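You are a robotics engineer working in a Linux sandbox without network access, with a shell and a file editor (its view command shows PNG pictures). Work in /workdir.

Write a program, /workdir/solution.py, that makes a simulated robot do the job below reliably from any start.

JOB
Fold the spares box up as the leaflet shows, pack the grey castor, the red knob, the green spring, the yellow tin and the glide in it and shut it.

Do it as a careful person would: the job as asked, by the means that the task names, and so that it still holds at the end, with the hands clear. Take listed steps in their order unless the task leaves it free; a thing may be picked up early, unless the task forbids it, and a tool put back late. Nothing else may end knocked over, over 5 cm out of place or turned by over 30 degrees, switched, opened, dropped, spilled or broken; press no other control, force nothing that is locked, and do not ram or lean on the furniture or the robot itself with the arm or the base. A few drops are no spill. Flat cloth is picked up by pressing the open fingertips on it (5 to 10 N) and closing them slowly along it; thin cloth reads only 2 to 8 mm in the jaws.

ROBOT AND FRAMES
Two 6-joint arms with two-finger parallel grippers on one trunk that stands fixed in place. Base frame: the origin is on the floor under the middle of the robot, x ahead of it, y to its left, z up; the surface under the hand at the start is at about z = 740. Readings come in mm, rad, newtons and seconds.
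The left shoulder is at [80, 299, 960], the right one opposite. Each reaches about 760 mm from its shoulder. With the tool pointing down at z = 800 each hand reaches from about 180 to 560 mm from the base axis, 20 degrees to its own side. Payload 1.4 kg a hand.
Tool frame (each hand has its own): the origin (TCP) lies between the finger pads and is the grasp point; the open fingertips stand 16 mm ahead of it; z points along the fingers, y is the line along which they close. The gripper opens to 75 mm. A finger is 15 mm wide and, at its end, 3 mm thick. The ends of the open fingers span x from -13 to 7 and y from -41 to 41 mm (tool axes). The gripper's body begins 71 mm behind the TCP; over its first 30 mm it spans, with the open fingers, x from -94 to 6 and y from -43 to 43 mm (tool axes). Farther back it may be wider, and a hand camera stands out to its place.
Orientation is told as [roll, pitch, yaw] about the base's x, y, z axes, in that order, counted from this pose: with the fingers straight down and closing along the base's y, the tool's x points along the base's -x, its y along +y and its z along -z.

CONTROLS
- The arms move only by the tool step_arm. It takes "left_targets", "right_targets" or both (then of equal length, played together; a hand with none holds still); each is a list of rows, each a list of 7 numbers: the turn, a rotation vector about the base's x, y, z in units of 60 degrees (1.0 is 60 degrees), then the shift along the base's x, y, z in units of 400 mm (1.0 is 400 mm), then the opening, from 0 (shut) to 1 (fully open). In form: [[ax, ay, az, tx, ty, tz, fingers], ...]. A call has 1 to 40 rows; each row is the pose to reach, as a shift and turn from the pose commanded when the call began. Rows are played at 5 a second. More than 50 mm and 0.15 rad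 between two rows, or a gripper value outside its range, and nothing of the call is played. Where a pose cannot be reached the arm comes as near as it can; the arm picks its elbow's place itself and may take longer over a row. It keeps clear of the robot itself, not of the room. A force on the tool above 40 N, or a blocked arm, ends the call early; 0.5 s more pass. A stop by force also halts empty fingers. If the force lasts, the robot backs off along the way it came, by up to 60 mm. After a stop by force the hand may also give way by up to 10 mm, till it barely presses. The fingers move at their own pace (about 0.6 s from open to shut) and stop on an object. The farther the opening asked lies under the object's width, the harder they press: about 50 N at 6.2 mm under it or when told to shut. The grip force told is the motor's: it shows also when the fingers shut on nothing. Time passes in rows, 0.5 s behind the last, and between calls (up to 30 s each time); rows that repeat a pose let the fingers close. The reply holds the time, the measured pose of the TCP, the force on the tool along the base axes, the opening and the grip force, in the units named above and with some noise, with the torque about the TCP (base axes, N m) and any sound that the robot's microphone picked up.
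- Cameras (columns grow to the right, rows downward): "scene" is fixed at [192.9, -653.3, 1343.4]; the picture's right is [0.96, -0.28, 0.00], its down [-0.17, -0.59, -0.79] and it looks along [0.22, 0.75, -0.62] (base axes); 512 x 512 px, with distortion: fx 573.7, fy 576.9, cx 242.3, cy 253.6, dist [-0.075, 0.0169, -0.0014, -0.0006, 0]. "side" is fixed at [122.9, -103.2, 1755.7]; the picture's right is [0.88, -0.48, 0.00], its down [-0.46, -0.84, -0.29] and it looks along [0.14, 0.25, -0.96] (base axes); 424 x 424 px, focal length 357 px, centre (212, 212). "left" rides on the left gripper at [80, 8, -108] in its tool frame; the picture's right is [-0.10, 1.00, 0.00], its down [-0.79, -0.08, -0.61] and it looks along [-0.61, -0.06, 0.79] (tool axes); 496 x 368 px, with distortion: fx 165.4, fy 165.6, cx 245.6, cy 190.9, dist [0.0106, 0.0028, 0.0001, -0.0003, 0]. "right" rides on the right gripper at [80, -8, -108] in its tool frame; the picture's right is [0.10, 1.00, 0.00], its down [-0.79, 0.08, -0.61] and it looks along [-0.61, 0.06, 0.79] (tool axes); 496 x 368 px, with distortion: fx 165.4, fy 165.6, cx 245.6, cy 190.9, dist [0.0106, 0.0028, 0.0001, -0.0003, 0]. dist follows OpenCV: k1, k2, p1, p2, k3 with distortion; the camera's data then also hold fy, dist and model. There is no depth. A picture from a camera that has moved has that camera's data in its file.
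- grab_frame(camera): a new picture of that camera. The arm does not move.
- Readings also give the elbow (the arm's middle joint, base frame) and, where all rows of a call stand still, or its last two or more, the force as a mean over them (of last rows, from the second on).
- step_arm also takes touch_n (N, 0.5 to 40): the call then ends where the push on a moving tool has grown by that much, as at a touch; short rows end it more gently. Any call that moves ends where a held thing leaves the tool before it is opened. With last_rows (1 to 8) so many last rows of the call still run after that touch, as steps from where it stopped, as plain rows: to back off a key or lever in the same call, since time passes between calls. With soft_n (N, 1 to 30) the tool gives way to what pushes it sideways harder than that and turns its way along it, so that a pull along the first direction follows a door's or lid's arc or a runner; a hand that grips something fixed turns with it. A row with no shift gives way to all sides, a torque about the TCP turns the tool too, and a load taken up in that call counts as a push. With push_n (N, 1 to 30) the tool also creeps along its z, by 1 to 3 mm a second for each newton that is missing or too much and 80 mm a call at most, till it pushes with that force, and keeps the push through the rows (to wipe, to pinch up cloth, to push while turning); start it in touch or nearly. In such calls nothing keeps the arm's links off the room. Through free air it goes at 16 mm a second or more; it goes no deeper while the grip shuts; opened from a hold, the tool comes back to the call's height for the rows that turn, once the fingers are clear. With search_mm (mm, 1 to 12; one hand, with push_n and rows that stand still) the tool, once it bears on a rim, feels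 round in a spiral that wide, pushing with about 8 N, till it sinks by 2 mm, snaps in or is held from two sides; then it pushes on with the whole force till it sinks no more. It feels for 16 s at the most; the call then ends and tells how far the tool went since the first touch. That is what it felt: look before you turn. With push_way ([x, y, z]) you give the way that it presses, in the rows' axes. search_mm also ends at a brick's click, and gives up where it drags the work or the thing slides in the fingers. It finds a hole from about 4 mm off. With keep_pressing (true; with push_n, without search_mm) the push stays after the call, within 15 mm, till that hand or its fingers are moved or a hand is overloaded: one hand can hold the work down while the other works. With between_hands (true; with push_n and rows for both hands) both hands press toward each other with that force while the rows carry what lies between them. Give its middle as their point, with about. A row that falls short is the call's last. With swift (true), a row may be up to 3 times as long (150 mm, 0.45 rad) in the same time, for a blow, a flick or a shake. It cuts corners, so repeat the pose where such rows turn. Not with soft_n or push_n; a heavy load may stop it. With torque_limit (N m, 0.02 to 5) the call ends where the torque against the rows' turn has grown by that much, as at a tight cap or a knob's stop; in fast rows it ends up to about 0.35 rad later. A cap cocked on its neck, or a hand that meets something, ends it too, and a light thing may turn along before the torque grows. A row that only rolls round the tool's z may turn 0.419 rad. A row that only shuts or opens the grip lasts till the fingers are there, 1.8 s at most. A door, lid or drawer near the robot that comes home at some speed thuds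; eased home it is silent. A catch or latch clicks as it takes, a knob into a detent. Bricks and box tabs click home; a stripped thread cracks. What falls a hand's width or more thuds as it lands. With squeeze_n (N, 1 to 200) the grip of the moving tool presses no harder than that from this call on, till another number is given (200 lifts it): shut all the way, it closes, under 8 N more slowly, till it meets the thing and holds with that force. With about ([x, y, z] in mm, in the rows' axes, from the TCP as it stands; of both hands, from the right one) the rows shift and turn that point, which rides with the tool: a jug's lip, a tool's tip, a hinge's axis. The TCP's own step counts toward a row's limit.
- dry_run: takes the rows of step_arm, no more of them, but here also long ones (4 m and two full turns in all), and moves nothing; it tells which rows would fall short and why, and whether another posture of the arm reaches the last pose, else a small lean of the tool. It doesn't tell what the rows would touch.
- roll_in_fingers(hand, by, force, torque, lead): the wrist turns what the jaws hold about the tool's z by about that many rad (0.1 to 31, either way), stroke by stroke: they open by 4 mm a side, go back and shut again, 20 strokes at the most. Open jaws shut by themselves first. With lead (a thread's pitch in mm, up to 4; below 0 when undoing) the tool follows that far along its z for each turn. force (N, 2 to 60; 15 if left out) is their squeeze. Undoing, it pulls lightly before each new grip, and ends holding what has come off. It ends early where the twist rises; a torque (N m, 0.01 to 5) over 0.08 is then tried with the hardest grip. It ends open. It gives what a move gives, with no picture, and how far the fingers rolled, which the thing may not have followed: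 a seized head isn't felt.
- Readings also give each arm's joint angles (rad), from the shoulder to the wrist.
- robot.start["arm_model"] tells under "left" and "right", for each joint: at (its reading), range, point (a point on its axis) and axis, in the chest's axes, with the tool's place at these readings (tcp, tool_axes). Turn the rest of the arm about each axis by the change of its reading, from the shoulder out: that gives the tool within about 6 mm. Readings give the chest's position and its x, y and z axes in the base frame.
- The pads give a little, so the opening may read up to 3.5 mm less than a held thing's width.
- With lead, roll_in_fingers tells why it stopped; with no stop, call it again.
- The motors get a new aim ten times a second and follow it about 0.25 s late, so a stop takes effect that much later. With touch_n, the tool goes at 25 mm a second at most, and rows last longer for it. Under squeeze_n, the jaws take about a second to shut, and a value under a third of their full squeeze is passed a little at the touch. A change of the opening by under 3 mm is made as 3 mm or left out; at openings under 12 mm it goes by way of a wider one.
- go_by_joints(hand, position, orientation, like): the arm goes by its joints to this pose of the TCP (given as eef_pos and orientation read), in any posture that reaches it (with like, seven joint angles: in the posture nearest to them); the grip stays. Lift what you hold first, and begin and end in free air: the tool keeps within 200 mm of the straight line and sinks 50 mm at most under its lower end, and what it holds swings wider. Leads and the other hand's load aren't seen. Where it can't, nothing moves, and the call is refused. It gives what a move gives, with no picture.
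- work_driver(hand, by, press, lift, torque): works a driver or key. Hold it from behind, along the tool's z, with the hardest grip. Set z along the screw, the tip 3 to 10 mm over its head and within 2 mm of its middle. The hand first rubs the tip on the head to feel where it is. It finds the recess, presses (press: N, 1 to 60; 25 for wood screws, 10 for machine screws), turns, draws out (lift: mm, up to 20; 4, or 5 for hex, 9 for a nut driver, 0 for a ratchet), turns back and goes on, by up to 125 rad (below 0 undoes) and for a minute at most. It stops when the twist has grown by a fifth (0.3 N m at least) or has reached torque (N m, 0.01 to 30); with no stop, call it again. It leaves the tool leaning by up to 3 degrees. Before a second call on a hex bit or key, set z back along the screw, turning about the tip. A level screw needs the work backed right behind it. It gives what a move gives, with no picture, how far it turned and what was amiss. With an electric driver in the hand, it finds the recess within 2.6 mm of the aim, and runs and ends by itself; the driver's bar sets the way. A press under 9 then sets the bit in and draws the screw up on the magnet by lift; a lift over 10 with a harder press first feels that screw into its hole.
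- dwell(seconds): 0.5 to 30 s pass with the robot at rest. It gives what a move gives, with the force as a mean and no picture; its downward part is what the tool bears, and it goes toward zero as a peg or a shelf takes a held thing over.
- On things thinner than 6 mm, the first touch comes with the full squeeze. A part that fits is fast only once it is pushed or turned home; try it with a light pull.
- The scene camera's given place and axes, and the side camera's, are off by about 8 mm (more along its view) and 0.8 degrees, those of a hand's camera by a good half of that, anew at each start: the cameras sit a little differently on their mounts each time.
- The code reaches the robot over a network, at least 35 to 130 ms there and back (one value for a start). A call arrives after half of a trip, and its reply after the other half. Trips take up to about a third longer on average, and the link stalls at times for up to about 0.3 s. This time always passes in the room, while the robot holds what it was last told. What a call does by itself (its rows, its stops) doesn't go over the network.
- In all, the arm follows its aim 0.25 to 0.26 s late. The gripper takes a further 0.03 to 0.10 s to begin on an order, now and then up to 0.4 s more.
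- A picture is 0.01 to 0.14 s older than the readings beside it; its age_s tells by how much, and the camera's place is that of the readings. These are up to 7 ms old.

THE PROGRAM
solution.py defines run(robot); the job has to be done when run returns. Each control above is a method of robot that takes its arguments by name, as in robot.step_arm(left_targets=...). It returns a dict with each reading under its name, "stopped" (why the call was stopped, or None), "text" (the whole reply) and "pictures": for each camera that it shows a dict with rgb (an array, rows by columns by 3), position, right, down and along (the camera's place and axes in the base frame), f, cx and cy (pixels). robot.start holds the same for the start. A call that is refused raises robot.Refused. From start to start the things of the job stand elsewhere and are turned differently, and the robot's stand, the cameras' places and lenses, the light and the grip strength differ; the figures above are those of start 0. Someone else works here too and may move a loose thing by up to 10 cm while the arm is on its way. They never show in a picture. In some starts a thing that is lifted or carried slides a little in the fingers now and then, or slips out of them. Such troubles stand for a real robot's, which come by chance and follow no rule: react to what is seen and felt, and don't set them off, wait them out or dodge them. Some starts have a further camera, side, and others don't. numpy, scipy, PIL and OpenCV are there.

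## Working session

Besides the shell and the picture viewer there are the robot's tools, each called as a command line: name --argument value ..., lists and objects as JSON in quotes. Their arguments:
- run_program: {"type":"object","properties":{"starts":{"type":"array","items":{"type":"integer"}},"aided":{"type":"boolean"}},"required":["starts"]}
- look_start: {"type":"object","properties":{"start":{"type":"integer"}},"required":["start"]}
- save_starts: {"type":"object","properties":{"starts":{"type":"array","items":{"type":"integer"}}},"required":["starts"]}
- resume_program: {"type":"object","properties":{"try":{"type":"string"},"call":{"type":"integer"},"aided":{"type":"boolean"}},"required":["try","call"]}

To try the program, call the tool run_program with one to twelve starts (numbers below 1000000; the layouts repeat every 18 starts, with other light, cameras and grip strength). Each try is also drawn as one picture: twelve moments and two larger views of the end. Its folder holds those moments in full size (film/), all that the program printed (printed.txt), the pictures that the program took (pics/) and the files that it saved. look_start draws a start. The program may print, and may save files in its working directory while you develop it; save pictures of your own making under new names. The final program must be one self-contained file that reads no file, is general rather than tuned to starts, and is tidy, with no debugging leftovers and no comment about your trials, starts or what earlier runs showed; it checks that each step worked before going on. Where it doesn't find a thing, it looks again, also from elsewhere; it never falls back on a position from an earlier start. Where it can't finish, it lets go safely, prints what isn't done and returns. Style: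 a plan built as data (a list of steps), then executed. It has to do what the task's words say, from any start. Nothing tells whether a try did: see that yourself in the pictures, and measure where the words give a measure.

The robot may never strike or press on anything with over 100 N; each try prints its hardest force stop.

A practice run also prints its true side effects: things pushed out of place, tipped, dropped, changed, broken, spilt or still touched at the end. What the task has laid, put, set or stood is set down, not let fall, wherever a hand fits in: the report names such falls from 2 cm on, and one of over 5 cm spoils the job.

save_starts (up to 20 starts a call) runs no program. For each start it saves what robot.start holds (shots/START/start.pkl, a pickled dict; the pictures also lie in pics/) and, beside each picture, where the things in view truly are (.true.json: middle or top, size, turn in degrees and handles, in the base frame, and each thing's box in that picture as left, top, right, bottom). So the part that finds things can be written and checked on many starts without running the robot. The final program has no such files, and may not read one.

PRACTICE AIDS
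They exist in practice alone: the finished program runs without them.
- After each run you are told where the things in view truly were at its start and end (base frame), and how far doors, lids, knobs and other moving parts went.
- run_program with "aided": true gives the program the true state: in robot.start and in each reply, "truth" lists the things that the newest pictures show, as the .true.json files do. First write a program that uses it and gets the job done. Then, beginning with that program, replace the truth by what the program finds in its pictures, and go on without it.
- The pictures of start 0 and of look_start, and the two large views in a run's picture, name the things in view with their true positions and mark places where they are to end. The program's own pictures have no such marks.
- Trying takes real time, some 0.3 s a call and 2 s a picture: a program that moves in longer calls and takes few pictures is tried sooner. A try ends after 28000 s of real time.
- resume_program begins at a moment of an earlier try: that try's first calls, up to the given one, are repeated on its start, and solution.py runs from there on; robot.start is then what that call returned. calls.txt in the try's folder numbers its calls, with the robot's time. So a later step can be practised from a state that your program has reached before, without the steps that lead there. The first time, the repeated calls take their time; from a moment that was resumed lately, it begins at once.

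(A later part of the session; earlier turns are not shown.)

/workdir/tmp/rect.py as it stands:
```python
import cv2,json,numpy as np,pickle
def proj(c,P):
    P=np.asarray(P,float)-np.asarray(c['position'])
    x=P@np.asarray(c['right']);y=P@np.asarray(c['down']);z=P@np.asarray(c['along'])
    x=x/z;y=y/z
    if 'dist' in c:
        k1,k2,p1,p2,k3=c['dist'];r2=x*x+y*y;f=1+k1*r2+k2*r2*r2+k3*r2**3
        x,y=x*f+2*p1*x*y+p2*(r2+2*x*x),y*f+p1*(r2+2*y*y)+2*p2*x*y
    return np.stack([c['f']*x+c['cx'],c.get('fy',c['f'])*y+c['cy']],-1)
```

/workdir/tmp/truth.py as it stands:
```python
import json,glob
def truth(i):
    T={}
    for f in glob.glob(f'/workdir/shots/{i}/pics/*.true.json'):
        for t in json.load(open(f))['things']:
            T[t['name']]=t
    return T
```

View /workdir/tmp/a.png

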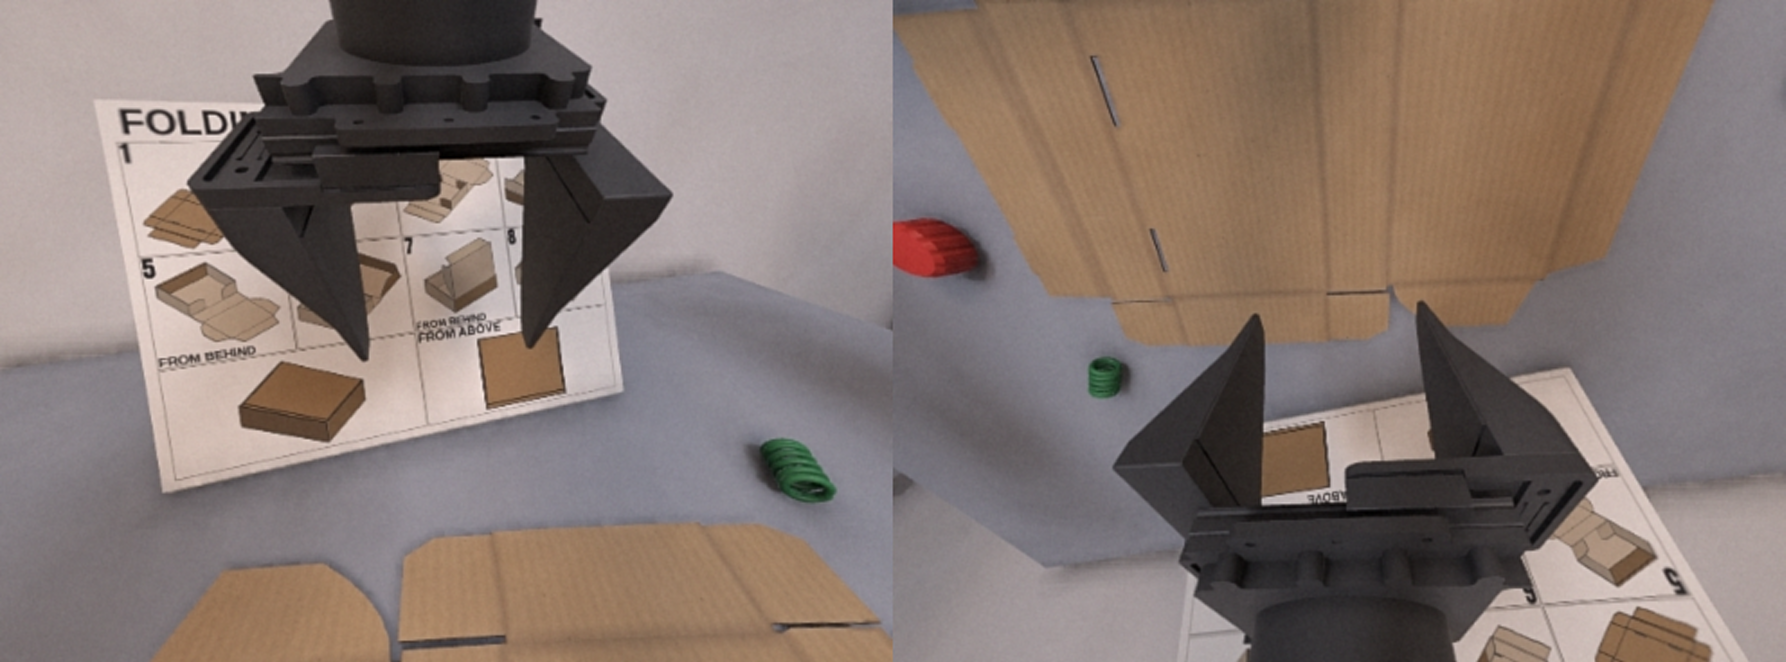

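```bash
cd /workdir; cat > tmp/geo.py <<'E'
import sys; sys.path.insert(0,'/workdir/tmp')
from truth import *
from rect import *
import numpy as np
acc={}
poses={}
for i in range(18):
    T=truth(i);b=T['spares box']
    p=np.array(T['spares box lid flap']['handles'][0])-np.array(T['spares box inner wall']['handles'][0])
    a=np.arctan2(p[1],p[0])-np.pi/2
    poses[i]=(b['centre'][0],b['centre'][1],a)
    R=np.array([[np.cos(a),np.sin(a),0],[-np.sin(a),np.cos(a),0],[0,0,1]])
    for n,t in T.items():
        if n.startswith('spares box '):
            for k in ['centre','pivot','handles','top']:
                if k in t: acc.setdefault((n,k),[]).append(R@(np.array(t[k]).reshape(-1)-b['centre']))
            if 'axis' in t: acc.setdefault((n,'axis'),[]).append(R@t['axis'])
if __name__=='__main__':
    for k in sorted(acc): print(k,np.round(np.mean(acc[k],0),1),len(acc[k]))
    S=3
    X,Y=np.meshgrid(np.arange(-170*S,170*S)/S,np.arange(-210*S,340*S)/S,indexing='ij')
    ims=[]
    for i in (2,15,16,8,10,1,9):
        s=pickle.load(open(f'shots/{i}/start.pkl','rb'));c=s['pictures']['scene'];x,y,a=poses[i]
        P=np.stack([x+X*np.cos(a)-Y*np.sin(a),y+X*np.sin(a)+Y*np.cos(a),X*0+743],-1)
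        uv=proj(c,P).astype('f4')
        ims.append(cv2.remap(c['rgb'][:,:,::-1].copy(),uv[...,0],uv[...,1],cv2.INTER_CUBIC))
    cv2.imwrite('tmp/a.png',ims[3])
E
python3 tmp/geo.py
cat > tmp/leaf.py <<'E'
import cv2,numpy as np,pickle,sys
sys.path.insert(0,'/workdir/tmp')
from rect import *
cs={0:[(390,19),(530,117),(398,286),(307,152)],6:[(325,8),(537,70),(418,265),(268,162)],12:[(-10,95),(158,15),(232,157),(102,267)],17:[(26,202),(146,116),(211,236),(115,330)],5:[(340,66),(457,140),(373,283),(282,183)],4:[(44,179),(150,131),(199,222),(119,293)]}
W,H=1400,1050
out=[]
for i,q in cs.items():
    im=pickle.load(open(f'shots/{i}/start.pkl','rb'))['pictures']['scene']['rgb'][:,:,::-1].copy()
    M=cv2.getPerspectiveTransform(np.float32(q),np.float32([(0,0),(W,0),(W,H),(0,H)]))
    out.append(cv2.warpPerspective(im,M,(W,H),flags=cv2.INTER_LANCZOS4))
cv2.imwrite('tmp/leaf.png',out[2])
E
python3 tmp/leaf.py
```

```text
Traceback (most recent call last):
  File "/workdir/tmp/geo.py", line 9, in <module>
    p=np.array(T['spares box lid flap']['handles'][0])-np.array(T['spares box inner wall']['handles'][0])
               ~^^^^^^^^^^^^^^^^^^^^^^^
KeyError: 'spares box lid flap'
```

View /workdir/tmp/a.png

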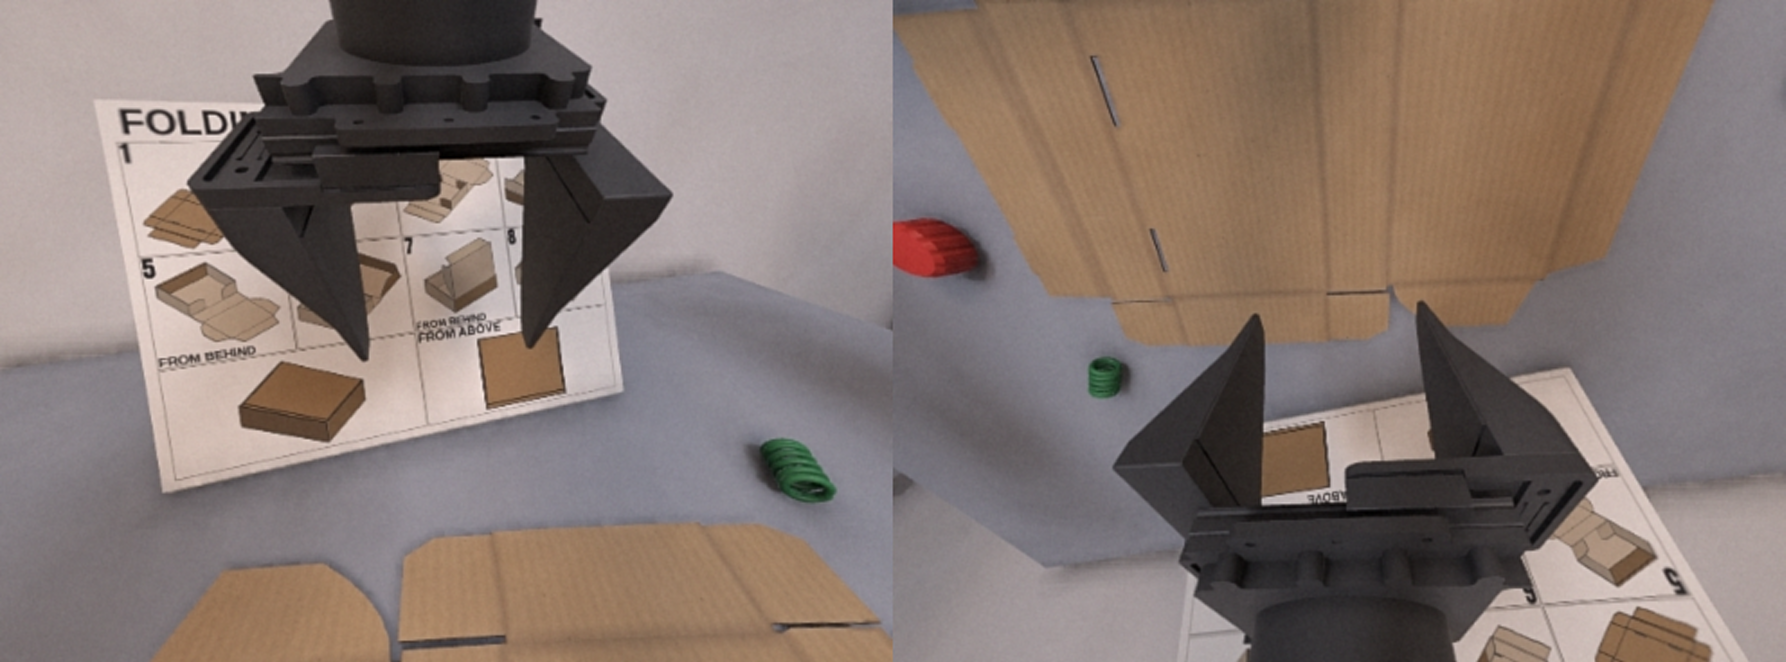

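```bash
cd /workdir; python3 - <<'E'
s=open('tmp/geo.py').read()
s=s.replace("""    p=np.array(T['spares box lid flap']['handles'][0])-np.array(T['spares box inner wall']['handles'][0])
    a=np.arctan2(p[1],p[0])-np.pi/2""","""    p=sum((np.array(T['spares box '+n][k])-b['centre'])*sg for n,sg in [('lid flap',1),('lid',1),('inner wall',-1),('front wall',-1)] for k in ('centre','pivot') if 'spares box '+n in T)
    a=np.arctan2(p[1],p[0])-np.pi/2""")
open('tmp/geo.py','w').write(s)
E
python3 tmp/geo.py
```

```text
('spares box back wall', 'axis') [ 1. -0.  0.] 13
('spares box back wall', 'centre') [-1.000e-01  1.031e+02  0.000e+00] 13
('spares box back wall', 'pivot') [-0.  76.4  0. ] 13
('spares box front wall', 'axis') [-1. -0.  0.] 14
('spares box front wall', 'centre') [  -0.  -103.4    0. ] 14
('spares box front wall', 'pivot') [ -0.  -76.6   0. ] 14
('spares box inner wall', 'axis') [-1.  0.  0.] 17
('spares box inner wall', 'centre') [ 1.000e-01 -1.625e+02  0.000e+00] 17
('spares box inner wall', 'handles') [   0.  -180.7    0. ] 17
('spares box inner wall', 'pivot') [ 1.000e-01 -1.366e+02  0.000e+00] 17
('spares box inside', 'top') [-0.1  1.6  2. ] 18
('spares box left back ear', 'axis') [ 1. -0.  0.] 14
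('spares box left back ear', 'centre') [-123.2  102.6    0. ] 14
('spares box left back ear', 'handles') [-112.6  125.1    0. ] 14
('spares box left back ear', 'pivot') [-123.9   73.1    0. ] 14
('spares box left front ear', 'axis') [-1.  0.  0.] 13
('spares box left front ear', 'centre') [-123.1 -102.8    0. ] 13
('spares box left front ear', 'handles') [-1.125e+02 -1.254e+02  1.000e-01] 13
('spares box left front ear', 'pivot') [-123.8  -73.3    0. ] 13
('spares box left lid wing', 'axis') [0. 1. 0.] 16
('spares box left lid wing', 'centre') [-112.3  204.3    0. ] 16
('spares box left lid wing', 'handles') [-129.1  216.9    0. ] 16
('spares box left lid wing', 'pivot') [-92.  201.1   0. ] 16
('spares box left side', 'axis') [0. 1. 0.] 11
('spares box left side', 'centre') [-1.231e+02 -1.000e-01  0.000e+00] 11
('spares box left side', 'pivot') [-96.6  -0.2   0. ] 11
('spares box lid', 'axis') [ 1. -0.  0.] 13
('spares box lid', 'centre') [2.000e-01 2.013e+02 0.000e+00] 13
('spares box lid', 'pivot') [1.000e-01 1.295e+02 0.000e+00] 13
('spares box lid flap', 'axis') [ 1. -0.  0.] 6
('spares box lid flap', 'centre') [-1.000e-01  2.947e+02  0.000e+00] 6
('spares box lid flap', 'handles') [ -0.  309.4   0. ] 6
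('spares box lid flap', 'pivot') [-1.000e-01  2.725e+02  0.000e+00] 6
('spares box right back ear', 'axis') [1. 0. 0.] 1
('spares box right back ear', 'centre') [124.1 102.6   0. ] 1
('spares box right back ear', 'handles') [119.3 125.7   0. ] 1
('spares box right back ear', 'pivot') [124.2  73.9   0. ] 1
('spares box right front ear', 'axis') [-1.  0.  0.] 3
('spares box right front ear', 'centre') [ 123.  -102.9    0. ] 3
('spares box right front ear', 'handles') [ 119.  -125.4    0. ] 3
('spares box right front ear', 'pivot') [123.9 -73.5   0. ] 3
('spares box right lid wing', 'axis') [-0. -1.  0.] 6
('spares box right lid wing', 'centre') [112.3 204.5   0. ] 6
('spares box right lid wing', 'handles') [129.3 217.2   0. ] 6
('spares box right lid wing', 'pivot') [ 92.1 201.3   0. ] 6
('spares box wall top', 'axis') [-1.  0.  0.] 17
('spares box wall top', 'centre') [ 1.000e-01 -1.333e+02  0.000e+00] 17
('spares box wall top', 'pivot') [   0.  -129.5    0. ] 17
```

View /workdir/tmp/leaf.png

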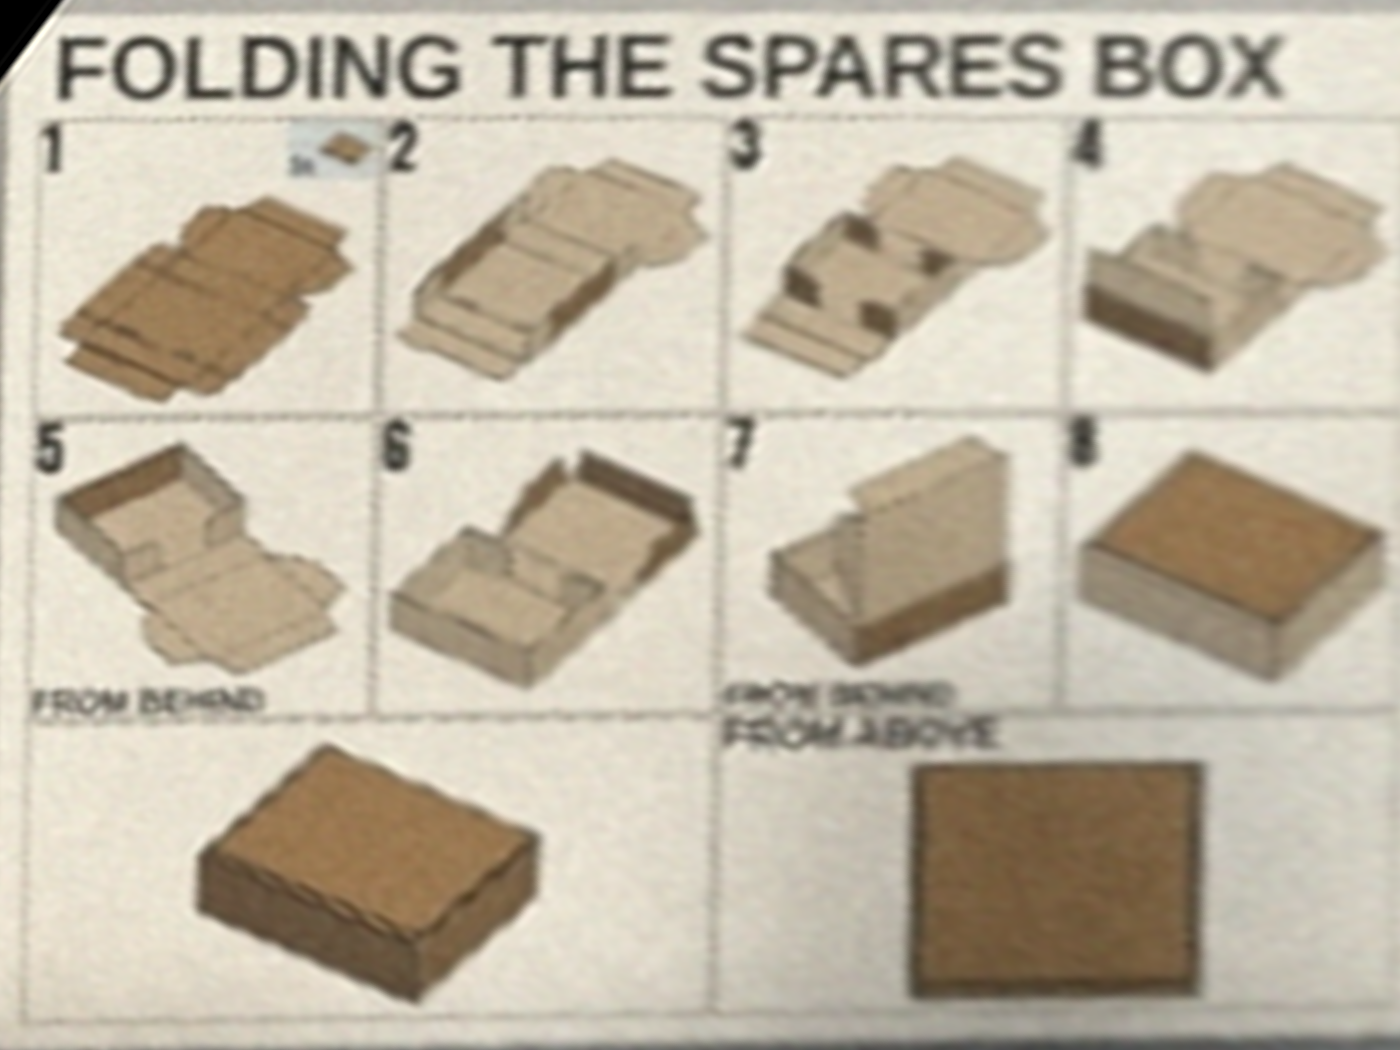

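View /workdir/tmp/a.png

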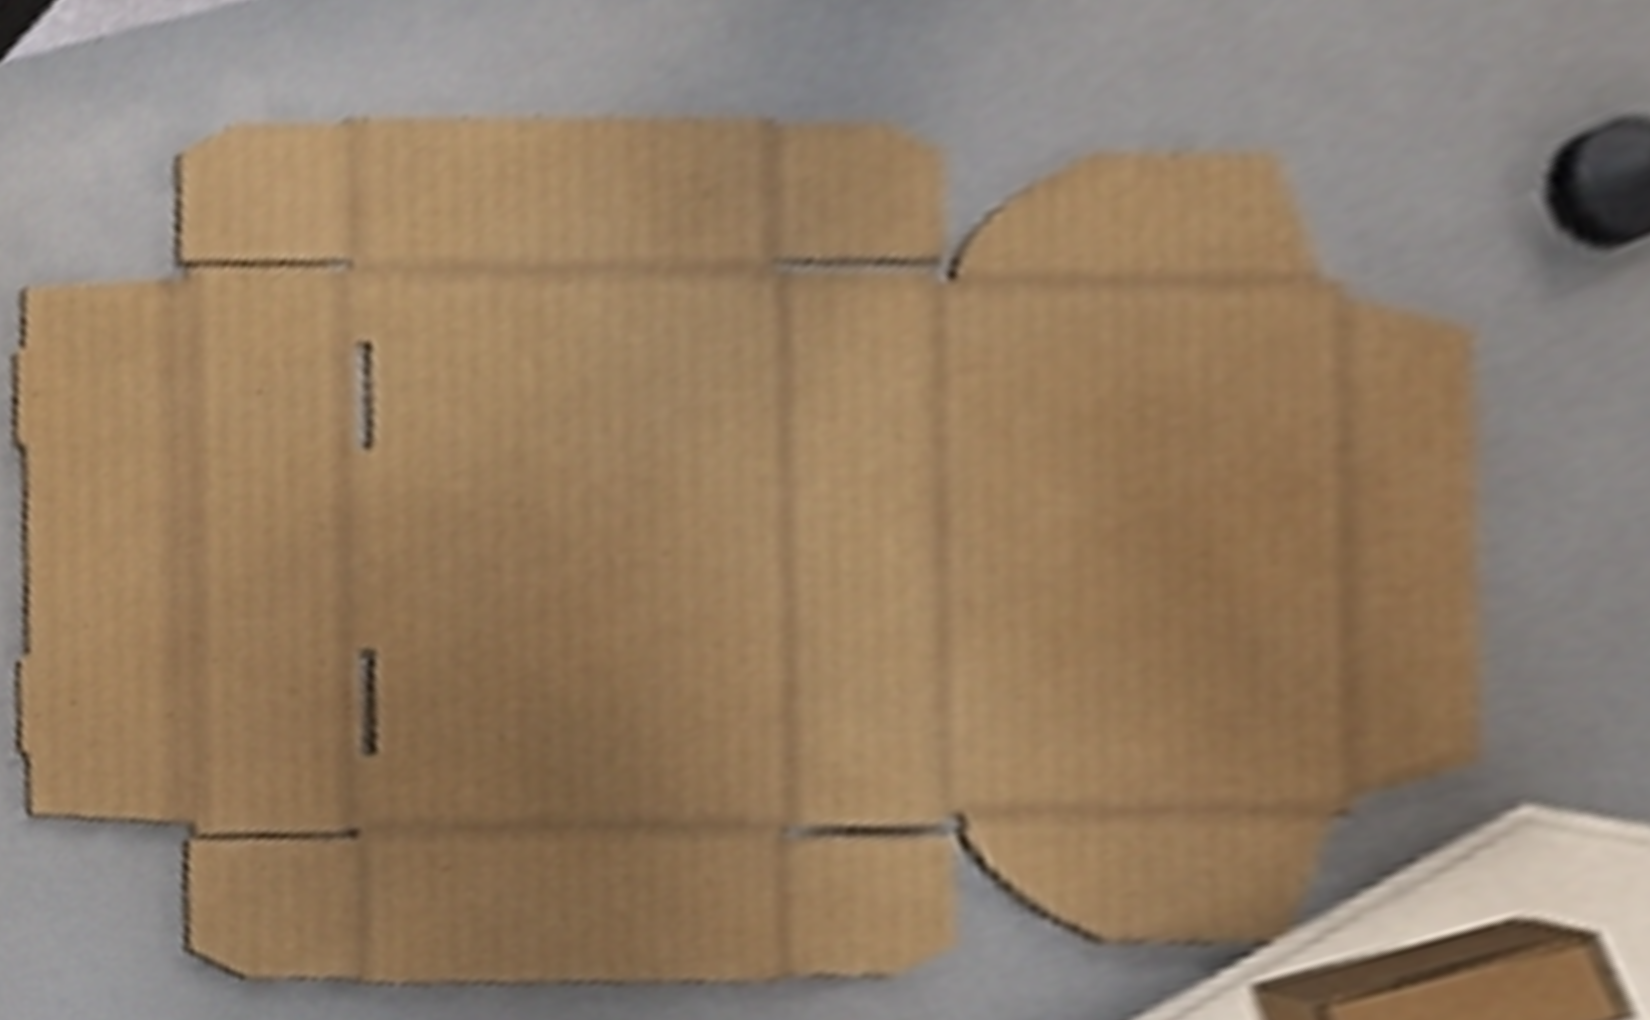

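```bash
cd /workdir; cat > tmp/kin0.py <<'E'
import pickle,numpy as np
from scipy.spatial.transform import Rotation as Rot
np.set_printoptions(precision=2,suppress=True,linewidth=200)
for i in (0,1,2,5):
  s=pickle.load(open(f'shots/{i}/start.pkl','rb'))
  for h in ('left','right'):
    m=s['arm_model'][h]
    ax=np.array(m['axis']);pt=np.array(m['point']);tcp=np.array(m['tcp']);R=np.array(m['tool_axes'])
    q0=np.array([0,0,0,np.pi/2,np.pi/2,np.pi/2,0])
    ax2=ax.copy();pt2=pt.copy();R2=R.T.copy()
    for j in range(7):
        if j==2: continue
        M=Rot.from_rotvec(ax2[j]/np.linalg.norm(ax2[j])*(q0[j]-m['at'][j])).as_matrix();o=pt2[j].copy()
        pt2[j+1:]=(pt2[j+1:]-o)@M.T+o;ax2[j+1:]=ax2[j+1:]@M.T;tcp=(tcp-o)@M.T+o;R2=M@R2
    print(i,h,s['chest position'],pt2.ravel(),ax2.ravel(),tcp,R2.ravel())
E
python3 tmp/kin0.py
```

```text
0 left [-0.0, 0.0, 960.0] [ 60.   300.   -40.9   80.02 299.94   0.    80.02 299.94   0.    80.04 300.01 263.99 325.   299.97 323.95 364.55 299.94 250.   324.98 299.93 214.65] [ 0.  0. -1.  0.  1.  0.  0.  0.  0.  0.  1. -0.  0.  1. -0.  1. -0. -0.  0. -0.  1.] [281.01 300.02  83.7 ] [-1.  0. -0.  0.  1.  0.  0.  0. -1.]
0 right [-0.0, 0.0, 960.0] [  60.   -300.    -40.9    79.95 -299.97    0.     79.95 -299.97    0.     80.04 -299.96  263.99  324.95 -299.96  323.99  364.45 -300.    249.98  324.98 -300.03  214.68] [ 0.  0.  1. -0.  1.  0.  0.  0.  0. -0.  1. -0. -0.  1.  0. -1. -0. -0.  0. -0. -1.] [ 280.96 -300.03   83.72] [-1.  0.  0.  0.  1. -0.  0. -0. -1.]
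1 left [-0.2, -0.1, 960.1] [ 60.   300.   -40.9   79.97 299.94   0.    79.97 299.94   0.    79.96 300.   264.03 324.96 300.03 324.03 364.5  299.99 250.04 325.01 300.01 214.73] [ 0.  0. -1. -0.  1.  0.  0.  0.  0. -0.  1. -0. -0.  1. -0.  1.  0.  0. -0.  0.  1.] [280.98 299.97  83.67] [-1. -0.  0. -0.  1. -0. -0. -0. -1.]
1 right [-0.2, -0.1, 960.1] [  60.   -300.    -40.9    79.96 -299.98   -0.     79.96 -299.98   -0.     79.97 -299.98  263.98  324.99 -299.91  324.    364.53 -299.96  249.92  325.02 -299.94  214.69] [ 0.  0.  1. -0.  1.  0.  0.  0.  0. -0.  1.  0. -0.  1. -0. -1. -0.  0. -0. -0. -1.] [ 280.95 -299.97   83.68] [-1.  0. -0. -0.  1. -0.  0. -0. -1.]
2 left [-0.0, 0.0, 960.1] [ 60.   300.   -40.9   80.04 300.     0.    80.04 300.     0.    80.06 300.   263.96 324.99 300.03 323.98 364.52 299.99 249.96 325.01 300.04 214.68] [ 0.  0. -1. -0.  1.  0.  0.  0.  0. -0.  1.  0. -0.  1.  0.  1.  0.  0. -0.  0.  1.] [281.05 300.03  83.69] [-1. -0.  0. -0.  1. -0. -0. -0. -1.]
2 right [-0.0, 0.0, 960.1] [  60.   -300.    -40.9    79.99 -299.97    0.     79.99 -299.97    0.     80.   -300.01  264.    325.03 -300.03  324.01  364.5  -300.05  250.02  325.01 -300.05  214.71] [ 0.  0.  1.  0.  1.  0.  0.  0.  0.  0.  1. -0.  0.  1. -0. -1.  0. -0. -0. -0. -1.] [ 281.   -300.02   83.7 ] [-1.  0. -0.  0.  1. -0.  0. -0. -1.]
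5 left [0.0, -0.1, 960.1] [ 60.   300.   -40.9   80.   299.99   0.    80.   299.99   0.    80.   299.95 264.03 324.96 299.99 323.96 364.52 300.01 250.02 325.04 300.03 214.66] [ 0.  0. -1. -0.  1.  0.  0.  0.  0. -0.  1.  0. -0.  1.  0.  1. -0. -0.  0.  0.  1.] [280.97 299.98  83.7 ] [-1.  0. -0.  0.  1. -0.  0.  0. -1.]
5 right [0.0, -0.1, 960.1] [  60.   -300.    -40.9    79.99 -300.02    0.     79.99 -300.02    0.     80.01 -300.03  264.01  324.98 -299.97  323.97  364.51 -300.05  250.    325.04 -300.01  214.67] [ 0.  0.  1.  0.  1.  0.  0.  0.  0.  0.  1. -0.  0.  1. -0. -1.  0. -0.  0.  0. -1.] [ 281.01 -300.01   83.71] [-1.  0.  0.  0.  1.  0. -0.  0. -1.]
```

```bash
cd /workdir; tail -1 runs/002_start0/printed.txt | cut -c1-700; cat > tmp/top.py <<'E'
import sys; sys.path.insert(0,'/workdir/tmp')
from rect import *
S=0.4
X,Y=np.meshgrid(900-np.arange(0,900*S)/S,650-np.arange(0,1300*S)/S,indexing='ij')
ims=[]
for i in (0,1,2,6,7,8,9,12,13,14,15,16):
    s=pickle.load(open(f'shots/{i}/start.pkl','rb'));c=s['pictures']['scene' if i!=13 else 'side']
    uv=proj(c,np.stack([X,Y,X*0+741],-1)).astype('f4')
    im=cv2.remap(c['rgb'][:,:,::-1].copy(),uv[...,0],uv[...,1],cv2.INTER_CUBIC)
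    for x in range(100,900,100): cv2.line(im,(0,int((900-x)*S)),(520,int((900-x)*S)),(0,255,255),1) if x in(100,300,500,700) else None
    cv2.line(im,(260,0),(260,360),(0,255,255),1)
    cv2.putText(im,str(i),(10,30),0,1,(0,255,0),2)
    ims.append(im)
cv2.imwrite('tmp/a.png',np.vstack([np.hstack(ims[k:k+3]) for k in (0,3,6,9)]))
E
python3 tmp/top.py
```

```text
{'stopped': None, 'text': 'every row is in reach', 'every row is in reach': '', 'truth': [{'name': 'spares box', 'centre': [341.0, 47.0, 741.0], 'size': [193.0, 153.0, 3.0], 'yaw': -12.0, 'tilt': 0, 'foot_top_z': [740.0, 743.0]}, {'name': 'grey castor', 'centre': [250.0, -250.0, 760.0], 'size': [46.0, 16.0, 53.0], 'yaw': -85.0, 'tilt': 90, 'foot_top_z': [752.0, 768.0]}, {'name': 'spares box inside', 'top': [341.0, 48.0, 743.0], 'size': [166.0, 116.0], 'yaw': -12.0}, {'name': 'red knob', 'centre': [332.0, -204.0, 756.0], 'size': [43.0, 43.0, 32.0], 'yaw': -166.0, 'tilt': 0, 'foot_top_z': [740.0, 772.0]}, {'name': 'green spring', 'centre': [482.0, -152.0, 753.0], 'size': [28.0, 27.0, 36.0], 'y
```

View /workdir/tmp/a.png

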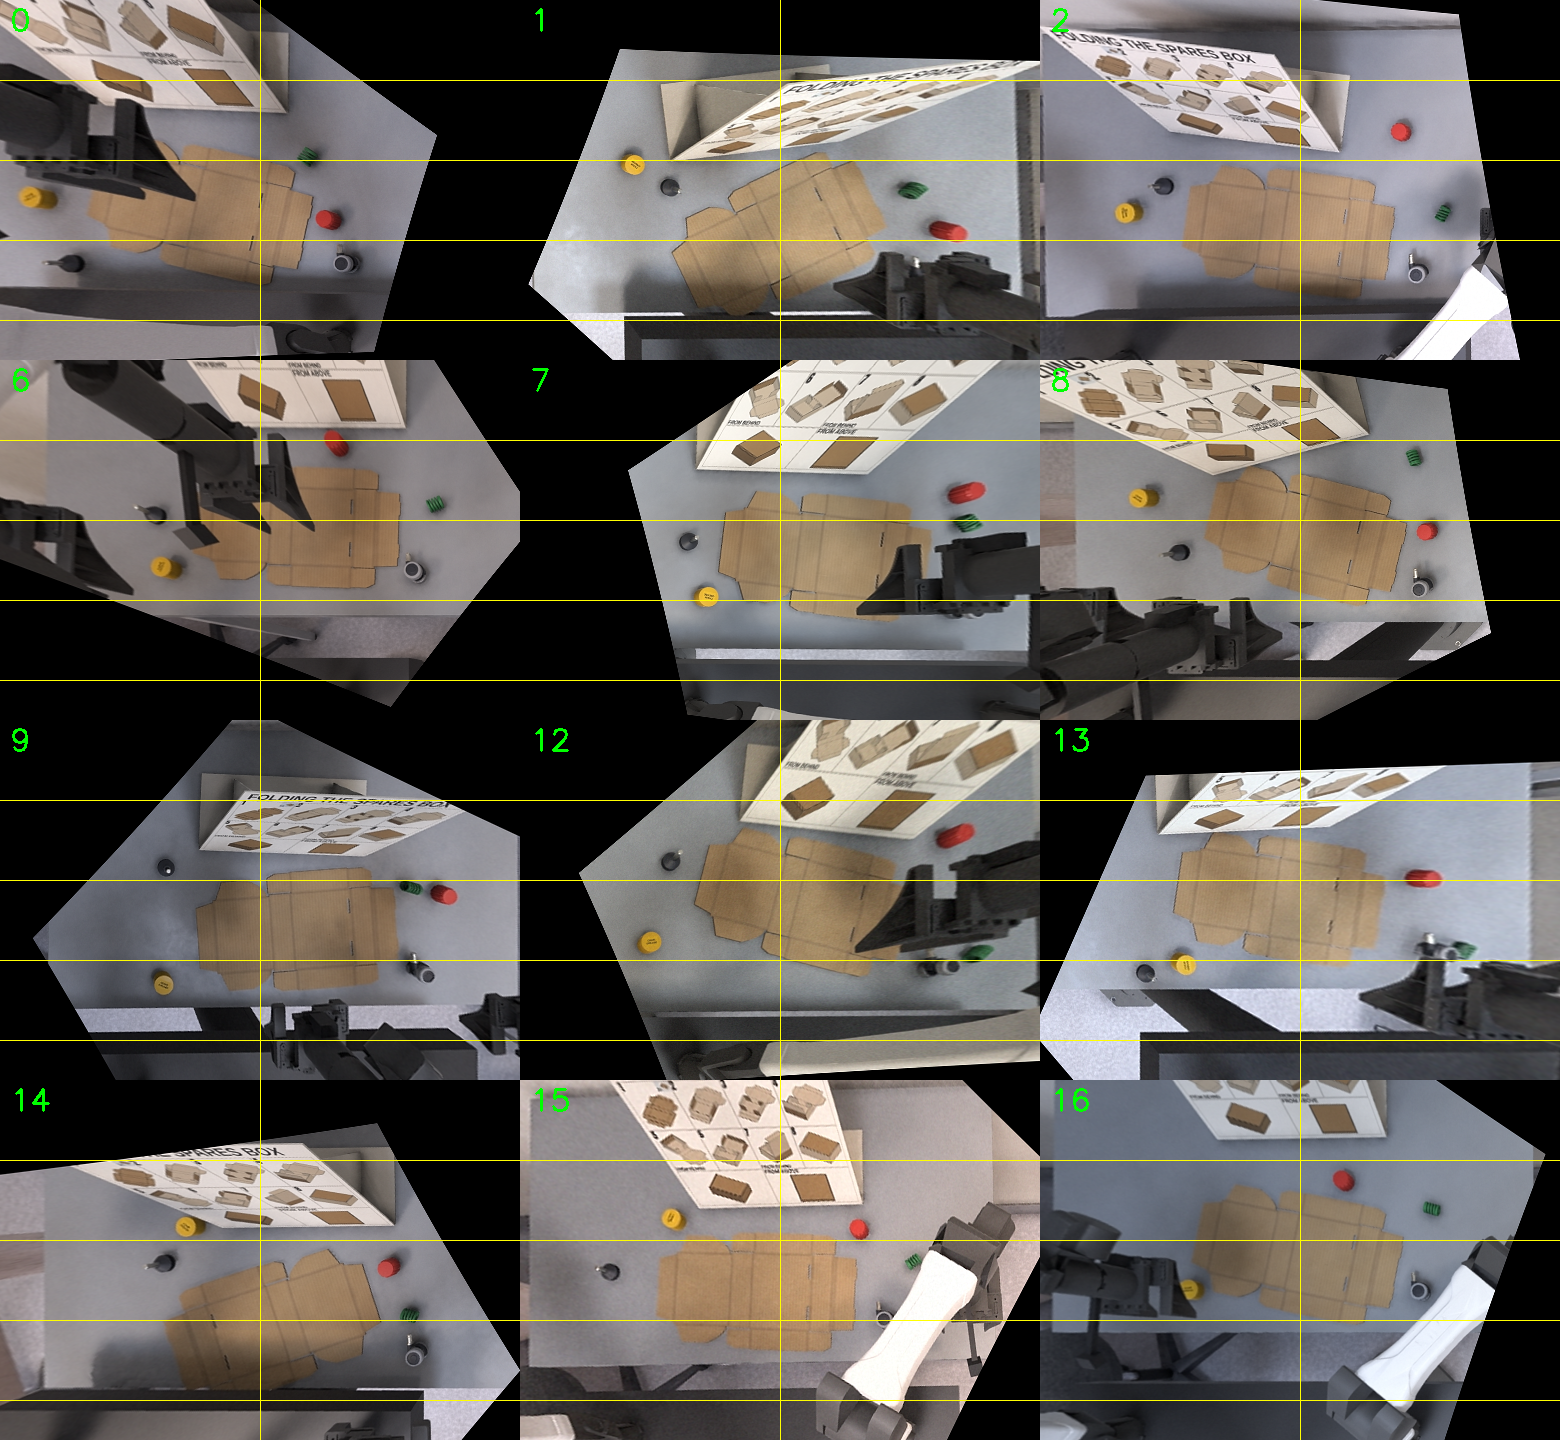

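```bash
cd /workdir; mkdir -p dev; cat > dev/kin.py <<'E'
import numpy as np
from scipy.spatial.transform import Rotation as Rot
np.set_printoptions(precision=1,suppress=True,linewidth=200)
DOWN=np.diag([-1.,1.,-1.])
MIRROR=np.diag([1.,-1.,1.])
Q_LO=np.array([-2.583,-1.536,0.035,-1.536,0.035,-2.059])
Q_HI=np.array([3.019,2.059,3.054,1.536,3.107,2.059])
def rx(a): c,s=np.cos(a),np.sin(a); return np.array([[1,0,0],[0,c,-s],[0,s,c]])
def ry(a): c,s=np.cos(a),np.sin(a); return np.array([[c,0,s],[0,1,0],[-s,0,c]])
def rz(a): c,s=np.cos(a),np.sin(a); return np.array([[c,-s,0],[s,c,0],[0,0,1]])
def fk(side,q):
    H=np.pi/2
    A=rz(q[0]);p=np.array([60.,-300,960])+A@[20,0,0]
    A=A@ry(q[1]);p=p+A@[0,0,264]
    A=A@ry(q[2]-H);p=p+A@[245,0,60]
    A=A@ry(q[3]-H);p=p+A@[0,0,-74]
    A=A@rx(H-q[4])@rz(-q[5]);p=p+A@[-44,0,-166.3]
    R=A@DOWN
    return (MIRROR@p,MIRROR@R@MIRROR) if side>0 else (p,R)
def ik(side,p,R):
    if side>0: p,R=MIRROR@p,MIRROR@R@MIRROR
    M=R@DOWN;W=p+M@[44,0,166.3]-[60,-300,960]
    q1=np.arctan2(W[1],W[0]);N=rz(-q1)@M
    phi=np.arctan2(N[0,2],N[2,2]);psi=np.arcsin(np.clip(N[1,2],-1,1));q6=-np.arctan2(N[1,0],N[1,1])
    r=np.hypot(W[0],W[1])-20+74*np.sin(phi);z=W[2]+74*np.cos(phi)
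    L1,L2=264.,np.hypot(245,60);d=np.hypot(r,z)
    c=(d*d-L1*L1-L2*L2)/(2*L1*L2)
    if abs(c)>1: return None
    b=np.arccos(c);q2=np.arctan2(r,z)-np.arctan2(L2*np.sin(b),L1+L2*np.cos(b))
    q3=b+np.arctan2(60,245)
    return np.array([q1,q2,q3,phi-q2-q3+np.pi,psi+np.pi/2,q6])
def margin(q): return -1 if q is None else min((q-Q_LO).min(),(Q_HI-q).min())
def rpy(r,p,y): return Rot.from_euler('xyz',[r,p,y],degrees=True).as_matrix()@DOWN
E
cat > dev/lib.py <<'E'
from kin import *
import pickle,time
class Arm:
    def __init__(s,name,r):
        s.name=name;s.side=1 if name=='left' else -1;s.read(r);s.ap=s.p.copy();s.aR=s.R.copy();s.g=1.
    def read(s,r):
        n=s.name
        s.p=np.array(r[n+'_eef_pos'],float);s.R=Rot.from_euler('xyz',r[n+'_orientation']).as_matrix()@DOWN
        s.q=np.delete(np.array(r[n+'_joint angles'],float),2);s.f=np.array(r.get(n+'_mean force',r[n+'_force']));s.w=r[n+'_width']
class Bot:
    def __init__(s,robot):
        s.r=robot;s.L=Arm('left',robot.start);s.R=Arm('right',robot.start);s.log=[];s.last=robot.start
    def play(s,paths,**kw):
        n=max(len(v) for v in paths.values())
        for k in range(0,n,40):
            args={};ends={}
            for a,path in paths.items():
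                seg=[path[min(i,len(path)-1)] for i in range(k,min(n,k+40))]
                args[a.name+'_targets']=[[*(Rot.from_matrix(R@a.aR.T).as_rotvec()/(np.pi/3)),*((p-a.ap)/400),float(g)] for p,R,g in seg]
                ends[a]=seg[-1]
            r=s.r.step_arm(**args,**kw);s.last=r
            for a,(p,R,g) in ends.items(): a.ap,a.aR,a.g=np.array(p),R,g
            for a in (s.L,s.R): a.read(r)
            extra=[l for l in r['text'].split('\n') if not any(l.startswith(x) for x in ('time_s','left_','right_','chest','left joints allow','right joints allow'))]
            if extra or r['stopped']: print('   !!',r['stopped'],extra)
            s.log.append({a.name:(a.ap.copy(),a.aR.copy(),a.p.copy(),a.R.copy(),a.q.copy(),a.f.copy()) for a in (s.L,s.R)})
            if r['stopped']: break
        return r
    def line(s,a,p,R=None,g=None,v=30,hold=1,start=None):
        p0,R0=start or (a.ap,a.aR)
        R=R0 if R is None else R;g=a.g if g is None else g;p=np.array(p,float)
        rv=Rot.from_matrix(R@R0.T).as_rotvec();d=p-p0
        n=int(max(np.linalg.norm(d)/v,np.linalg.norm(rv)/.13))+1
        path=[(p0+d*k/n,Rot.from_rotvec(rv*k/n).as_matrix()@R0,g) for k in range(1,n+1)]
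        m=min(margin(ik(a.side,p,R)) for p,R,g in path)
        if m<0: print('   !! margin',a.name,m,p)
        return path+[path[-1]]*hold
    def go(s,a,p,R=None,g=None,v=30,hold=1,**kw):
        return s.play({a:s.line(a,p,R,g,v,hold)},**kw)
    def pic(s,c):
        r=s.r.grab_frame(camera=c);s.truth={t['name']:t for t in r.get('truth',[])};return r['pictures'][c]
E
cat > solution.py <<'E'
import sys; sys.path.insert(0,'/workdir/dev')
from lib import *
def run(robot):
    B=Bot(robot);L,R=B.L,B.R
    B.go(L,[300,420,960],rpy(0,0,0))
    pics=[]
    for yaw,g in ((0,1),(-40,1),(-85,1),(-85,0),(0,0),(60,0),(60,1)):
        B.go(R,[330,-280,900],rpy(0,0,yaw),g,hold=4);pics.append((R.p,R.R,R.w,B.pic('scene'),B.pic('right')))
    pickle.dump(pics,open('grip.pkl','wb'))
    B.go(R,[330,-330,900],rpy(0,0,0),0)
    rng=np.random.default_rng(0)
    for k in range(40):
        P={}
        for a in (L,R):
            while 1:
                if k%4==0: p=np.array([rng.uniform(270,450),a.side*rng.uniform(150,400),rng.uniform(820,900)]);Rr=rpy(rng.uniform(-15,15),rng.uniform(-25,0),-a.side*rng.uniform(-30,60))
                else: p=a.ap+rng.normal(0,[3,6,10][k%4-1],3);Rr=a.aR
                if margin(ik(a.side,p,Rr))>.1 and ik(a.side,p,Rr)[2]>.5: break
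            P[a]=B.line(a,p,Rr,0)
        B.play(P)
    B.go(L,[300,420,960],rpy(0,0,0))
    B.go(R,[400,-330,800],rpy(0,0,0),0)
    B.go(R,[400,-330,775],rpy(0,0,0),0,v=10)
    for z in list(range(770,735,-2))+list(range(738,772,4)):
        B.go(R,[400,-330,z],hold=2);print(z,R.p,R.f,(R.q-ik(-1,R.ap,R.aR))*1000)
    pickle.dump(B.log,open('log.pkl','wb'))
    print('.'*1500)
E
```

```text
(no output)
```

run_program --starts '[0]'

```text
start 0: the program ran to its end; ended at 116 s after 93 calls; force stops 0; side effects: none; picture: runs/003_start0/film.png
truly, at the start (base frame, mm): spares box middle [341.0, 47.0, 741.0], turned -12.0 degrees; grey castor middle [250.0, -250.0, 760.0], turned -85.0 degrees; spares box inside top [341.0, 48.0, 743.0], turned -12.0 degrees; red knob middle [332.0, -204.0, 756.0], turned -166.0 degrees; green spring middle [482.0, -152.0, 753.0], turned -127.0 degrees; yellow tin middle [367.0, 466.0, 751.0], turned -59.0 degrees; glide middle [216.0, 402.0, 760.0], turned -35.0 degrees; spares box lid middle [382.0, 244.0, 741.0], turned to 0.0 degrees (shut 90.0, open 0.0); spares box lid flap middle [402.0, 335.0, 741.0], turned to 0.0 degrees (shut 90.0, open 0.0); spares box inner wall middle [308.0, -113.0, 741.0], turned to -0.0 degrees (shut 90.0, open 0.0); spares box left lid wing middle [273.0, 270.0, 741.0], turned to 0.0 degrees (shut 90.0, open 0.0); spares box wall top middle [314.0, -84.0, 741.0], turned to -0.0 degrees (shut 90.0, open 0.0); spares box front wall middle [320.0, -55.0, 741.0], turned to -0.0 degrees (shut 90.0, open 0.0); spares box right lid wing middle [493.0, 224.0, 741.0], turned to 0.0 degrees (shut 90.0, open 0.0); spares box back wall middle [362.0, 148.0, 741.0], turned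 to -0.0 degrees (shut 90.0, open 0.0); grey castor wheels middle [227.0, -252.0, 760.0], turned to -0.0 degrees (shut 0.0, open 360.0)
truly, at the end (base frame, mm): spares box middle [341.0, 47.0, 741.0], turned -12.0 degrees; grey castor middle [250.0, -250.0, 760.0], turned -85.0 degrees; spares box inside top [341.0, 48.0, 743.0], turned -12.0 degrees; red knob middle [332.0, -204.0, 756.0], turned -166.0 degrees; green spring middle [482.0, -152.0, 753.0], turned -127.0 degrees; yellow tin middle [367.0, 466.0, 751.0], turned -59.0 degrees; glide middle [216.0, 402.0, 760.0], turned -35.0 degrees; grey castor wheels middle [227.0, -252.0, 760.0], turned to -0.0 degrees (shut 0.0, open 360.0); spares box inner wall middle [308.0, -113.0, 741.0], turned to -0.0 degrees (shut 90.0, open 0.0); spares box right front ear middle [440.0, -79.0, 741.0], turned to -0.0 degrees (shut 90.0, open 0.0); spares box lid flap middle [402.0, 335.0, 741.0], turned to 0.0 degrees (shut 90.0, open 0.0); spares box wall top middle [314.0, -84.0, 741.0], turned to -0.0 degrees (shut 90.0, open 0.0); spares box left lid wing middle [273.0, 270.0, 741.0], turned to 0.0 degrees (shut 90.0, open 0.0); spares box front wall middle [320.0, -55.0, 741.0], turned to -0.0 degrees (shut 90.0, open 0.0); spares box lid middle [382.0, 244.0, 741.0], turned to 0.0 degrees (shut 90.0, open 0.0); spares box left back ear middle [242.0, 172.0, 741.0], turned to 0.0 degrees (shut 90.0, open 0.0)
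truly, parts that move: spares box lid turns from 90 (shut) to 0 (open) degrees: 0 at the start, 0 to 0 on the way, 0 at the end; spares box lid flap turns from 90 (shut) to 0 (open) degrees: 0 at the start, 0 to 0 on the way, 0 at the end; spares box inner wall turns from 90 (shut) to 0 (open) degrees: -0 at the start, -0 to -0 on the way, -0 at the end; spares box left lid wing turns from 90 (shut) to 0 (open) degrees: 0 at the start, 0 to 0 on the way, 0 at the end; spares box wall top turns from 90 (shut) to 0 (open) degrees: -0 at the start, -0 to -0 on the way, -0 at the end; spares box front wall turns from 90 (shut) to 0 (open) degrees: -0 at the start, -0 to -0 on the way, -0 at the end; spares box right lid wing turns from 90 (shut) to 0 (open) degrees: 0 at the start, 0 to 0 on the way, 0 at the end; spares box back wall turns from 90 (shut) to 0 (open) degrees: -0 at the start, -0 to -0 on the way, -0 at the end
-8.   23.5  -4.8  -6. ]
740 [ 403.9 -330.   754.2] [-1.3 -0.1  8.6] [ -1.  -37.2  -8.7  29.3  -4.8  -6. ]
738 [ 403.9 -329.9  754.1] [-1.7 -0.1  8.8] [ -1.  -42.4  -9.2  35.1  -4.8  -6. ]
736 [ 403.9 -329.9  754. ] [-2.5 -0.3 10.1] [ -1.  -45.6  -9.8  40.8  -4.8  -6. ]
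738 [ 403.9 -330.1  754. ] [-1.6  0.1  9.3] [ -1.  -40.4  -9.2  35.1  -4.8  -6. ]
742 [ 403.9 -329.9  754.3] [-0.9 -0.5  7.1] [ -1.  -32.1  -8.   23.5  -4.8  -6. ]
746 [ 403.9 -329.9  754.7] [-0.2 -0.2  4.3] [ -1.  -21.9  -6.6  13.8  -4.8  -6. ]
750 [ 403.6 -330.2  755.1] [-0.8 -0.1  2.2] [ -1.  -12.8  -4.9   4.   -4.8  -6. ]
754 [ 403.6 -330.   755.4] [0.2 0.1 0.8] [-1.  -2.8 -3.9 -6.8 -4.8 -6. ]
758 [ 402.3 -329.9  755.9] [ 1.9 -0.2 -1.1] [ -1.    5.   -1.7 -12.8  -4.8  -6. ]
762 [ 399.5 -329.8  756.7] [ 1.7  0.1 -1.9] [ -1.   14.6   0.7 -10.9  -4.8  -6. ]
766 [ 398.4 -329.2  759.9] [ 2.1 -0.5 -2.1] [ -1.   15.2   3.3 -11.1  -4.8  -6. ]
770 [ 396.8 -329.5  762.6] [ 0.6 -0.1 -2.2] [ -1.   17.5   6.2 -11.4  -4.8  -6. ]
............................................................................................................................................................................................................................................................................................................................................................................................................................................................................................................................................................................................................................................................................................................................................................................................................................................................................................................................................................................................................................................................................................................................................................................................................................................................................................................................................................................................................................................................................................................................................................
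```

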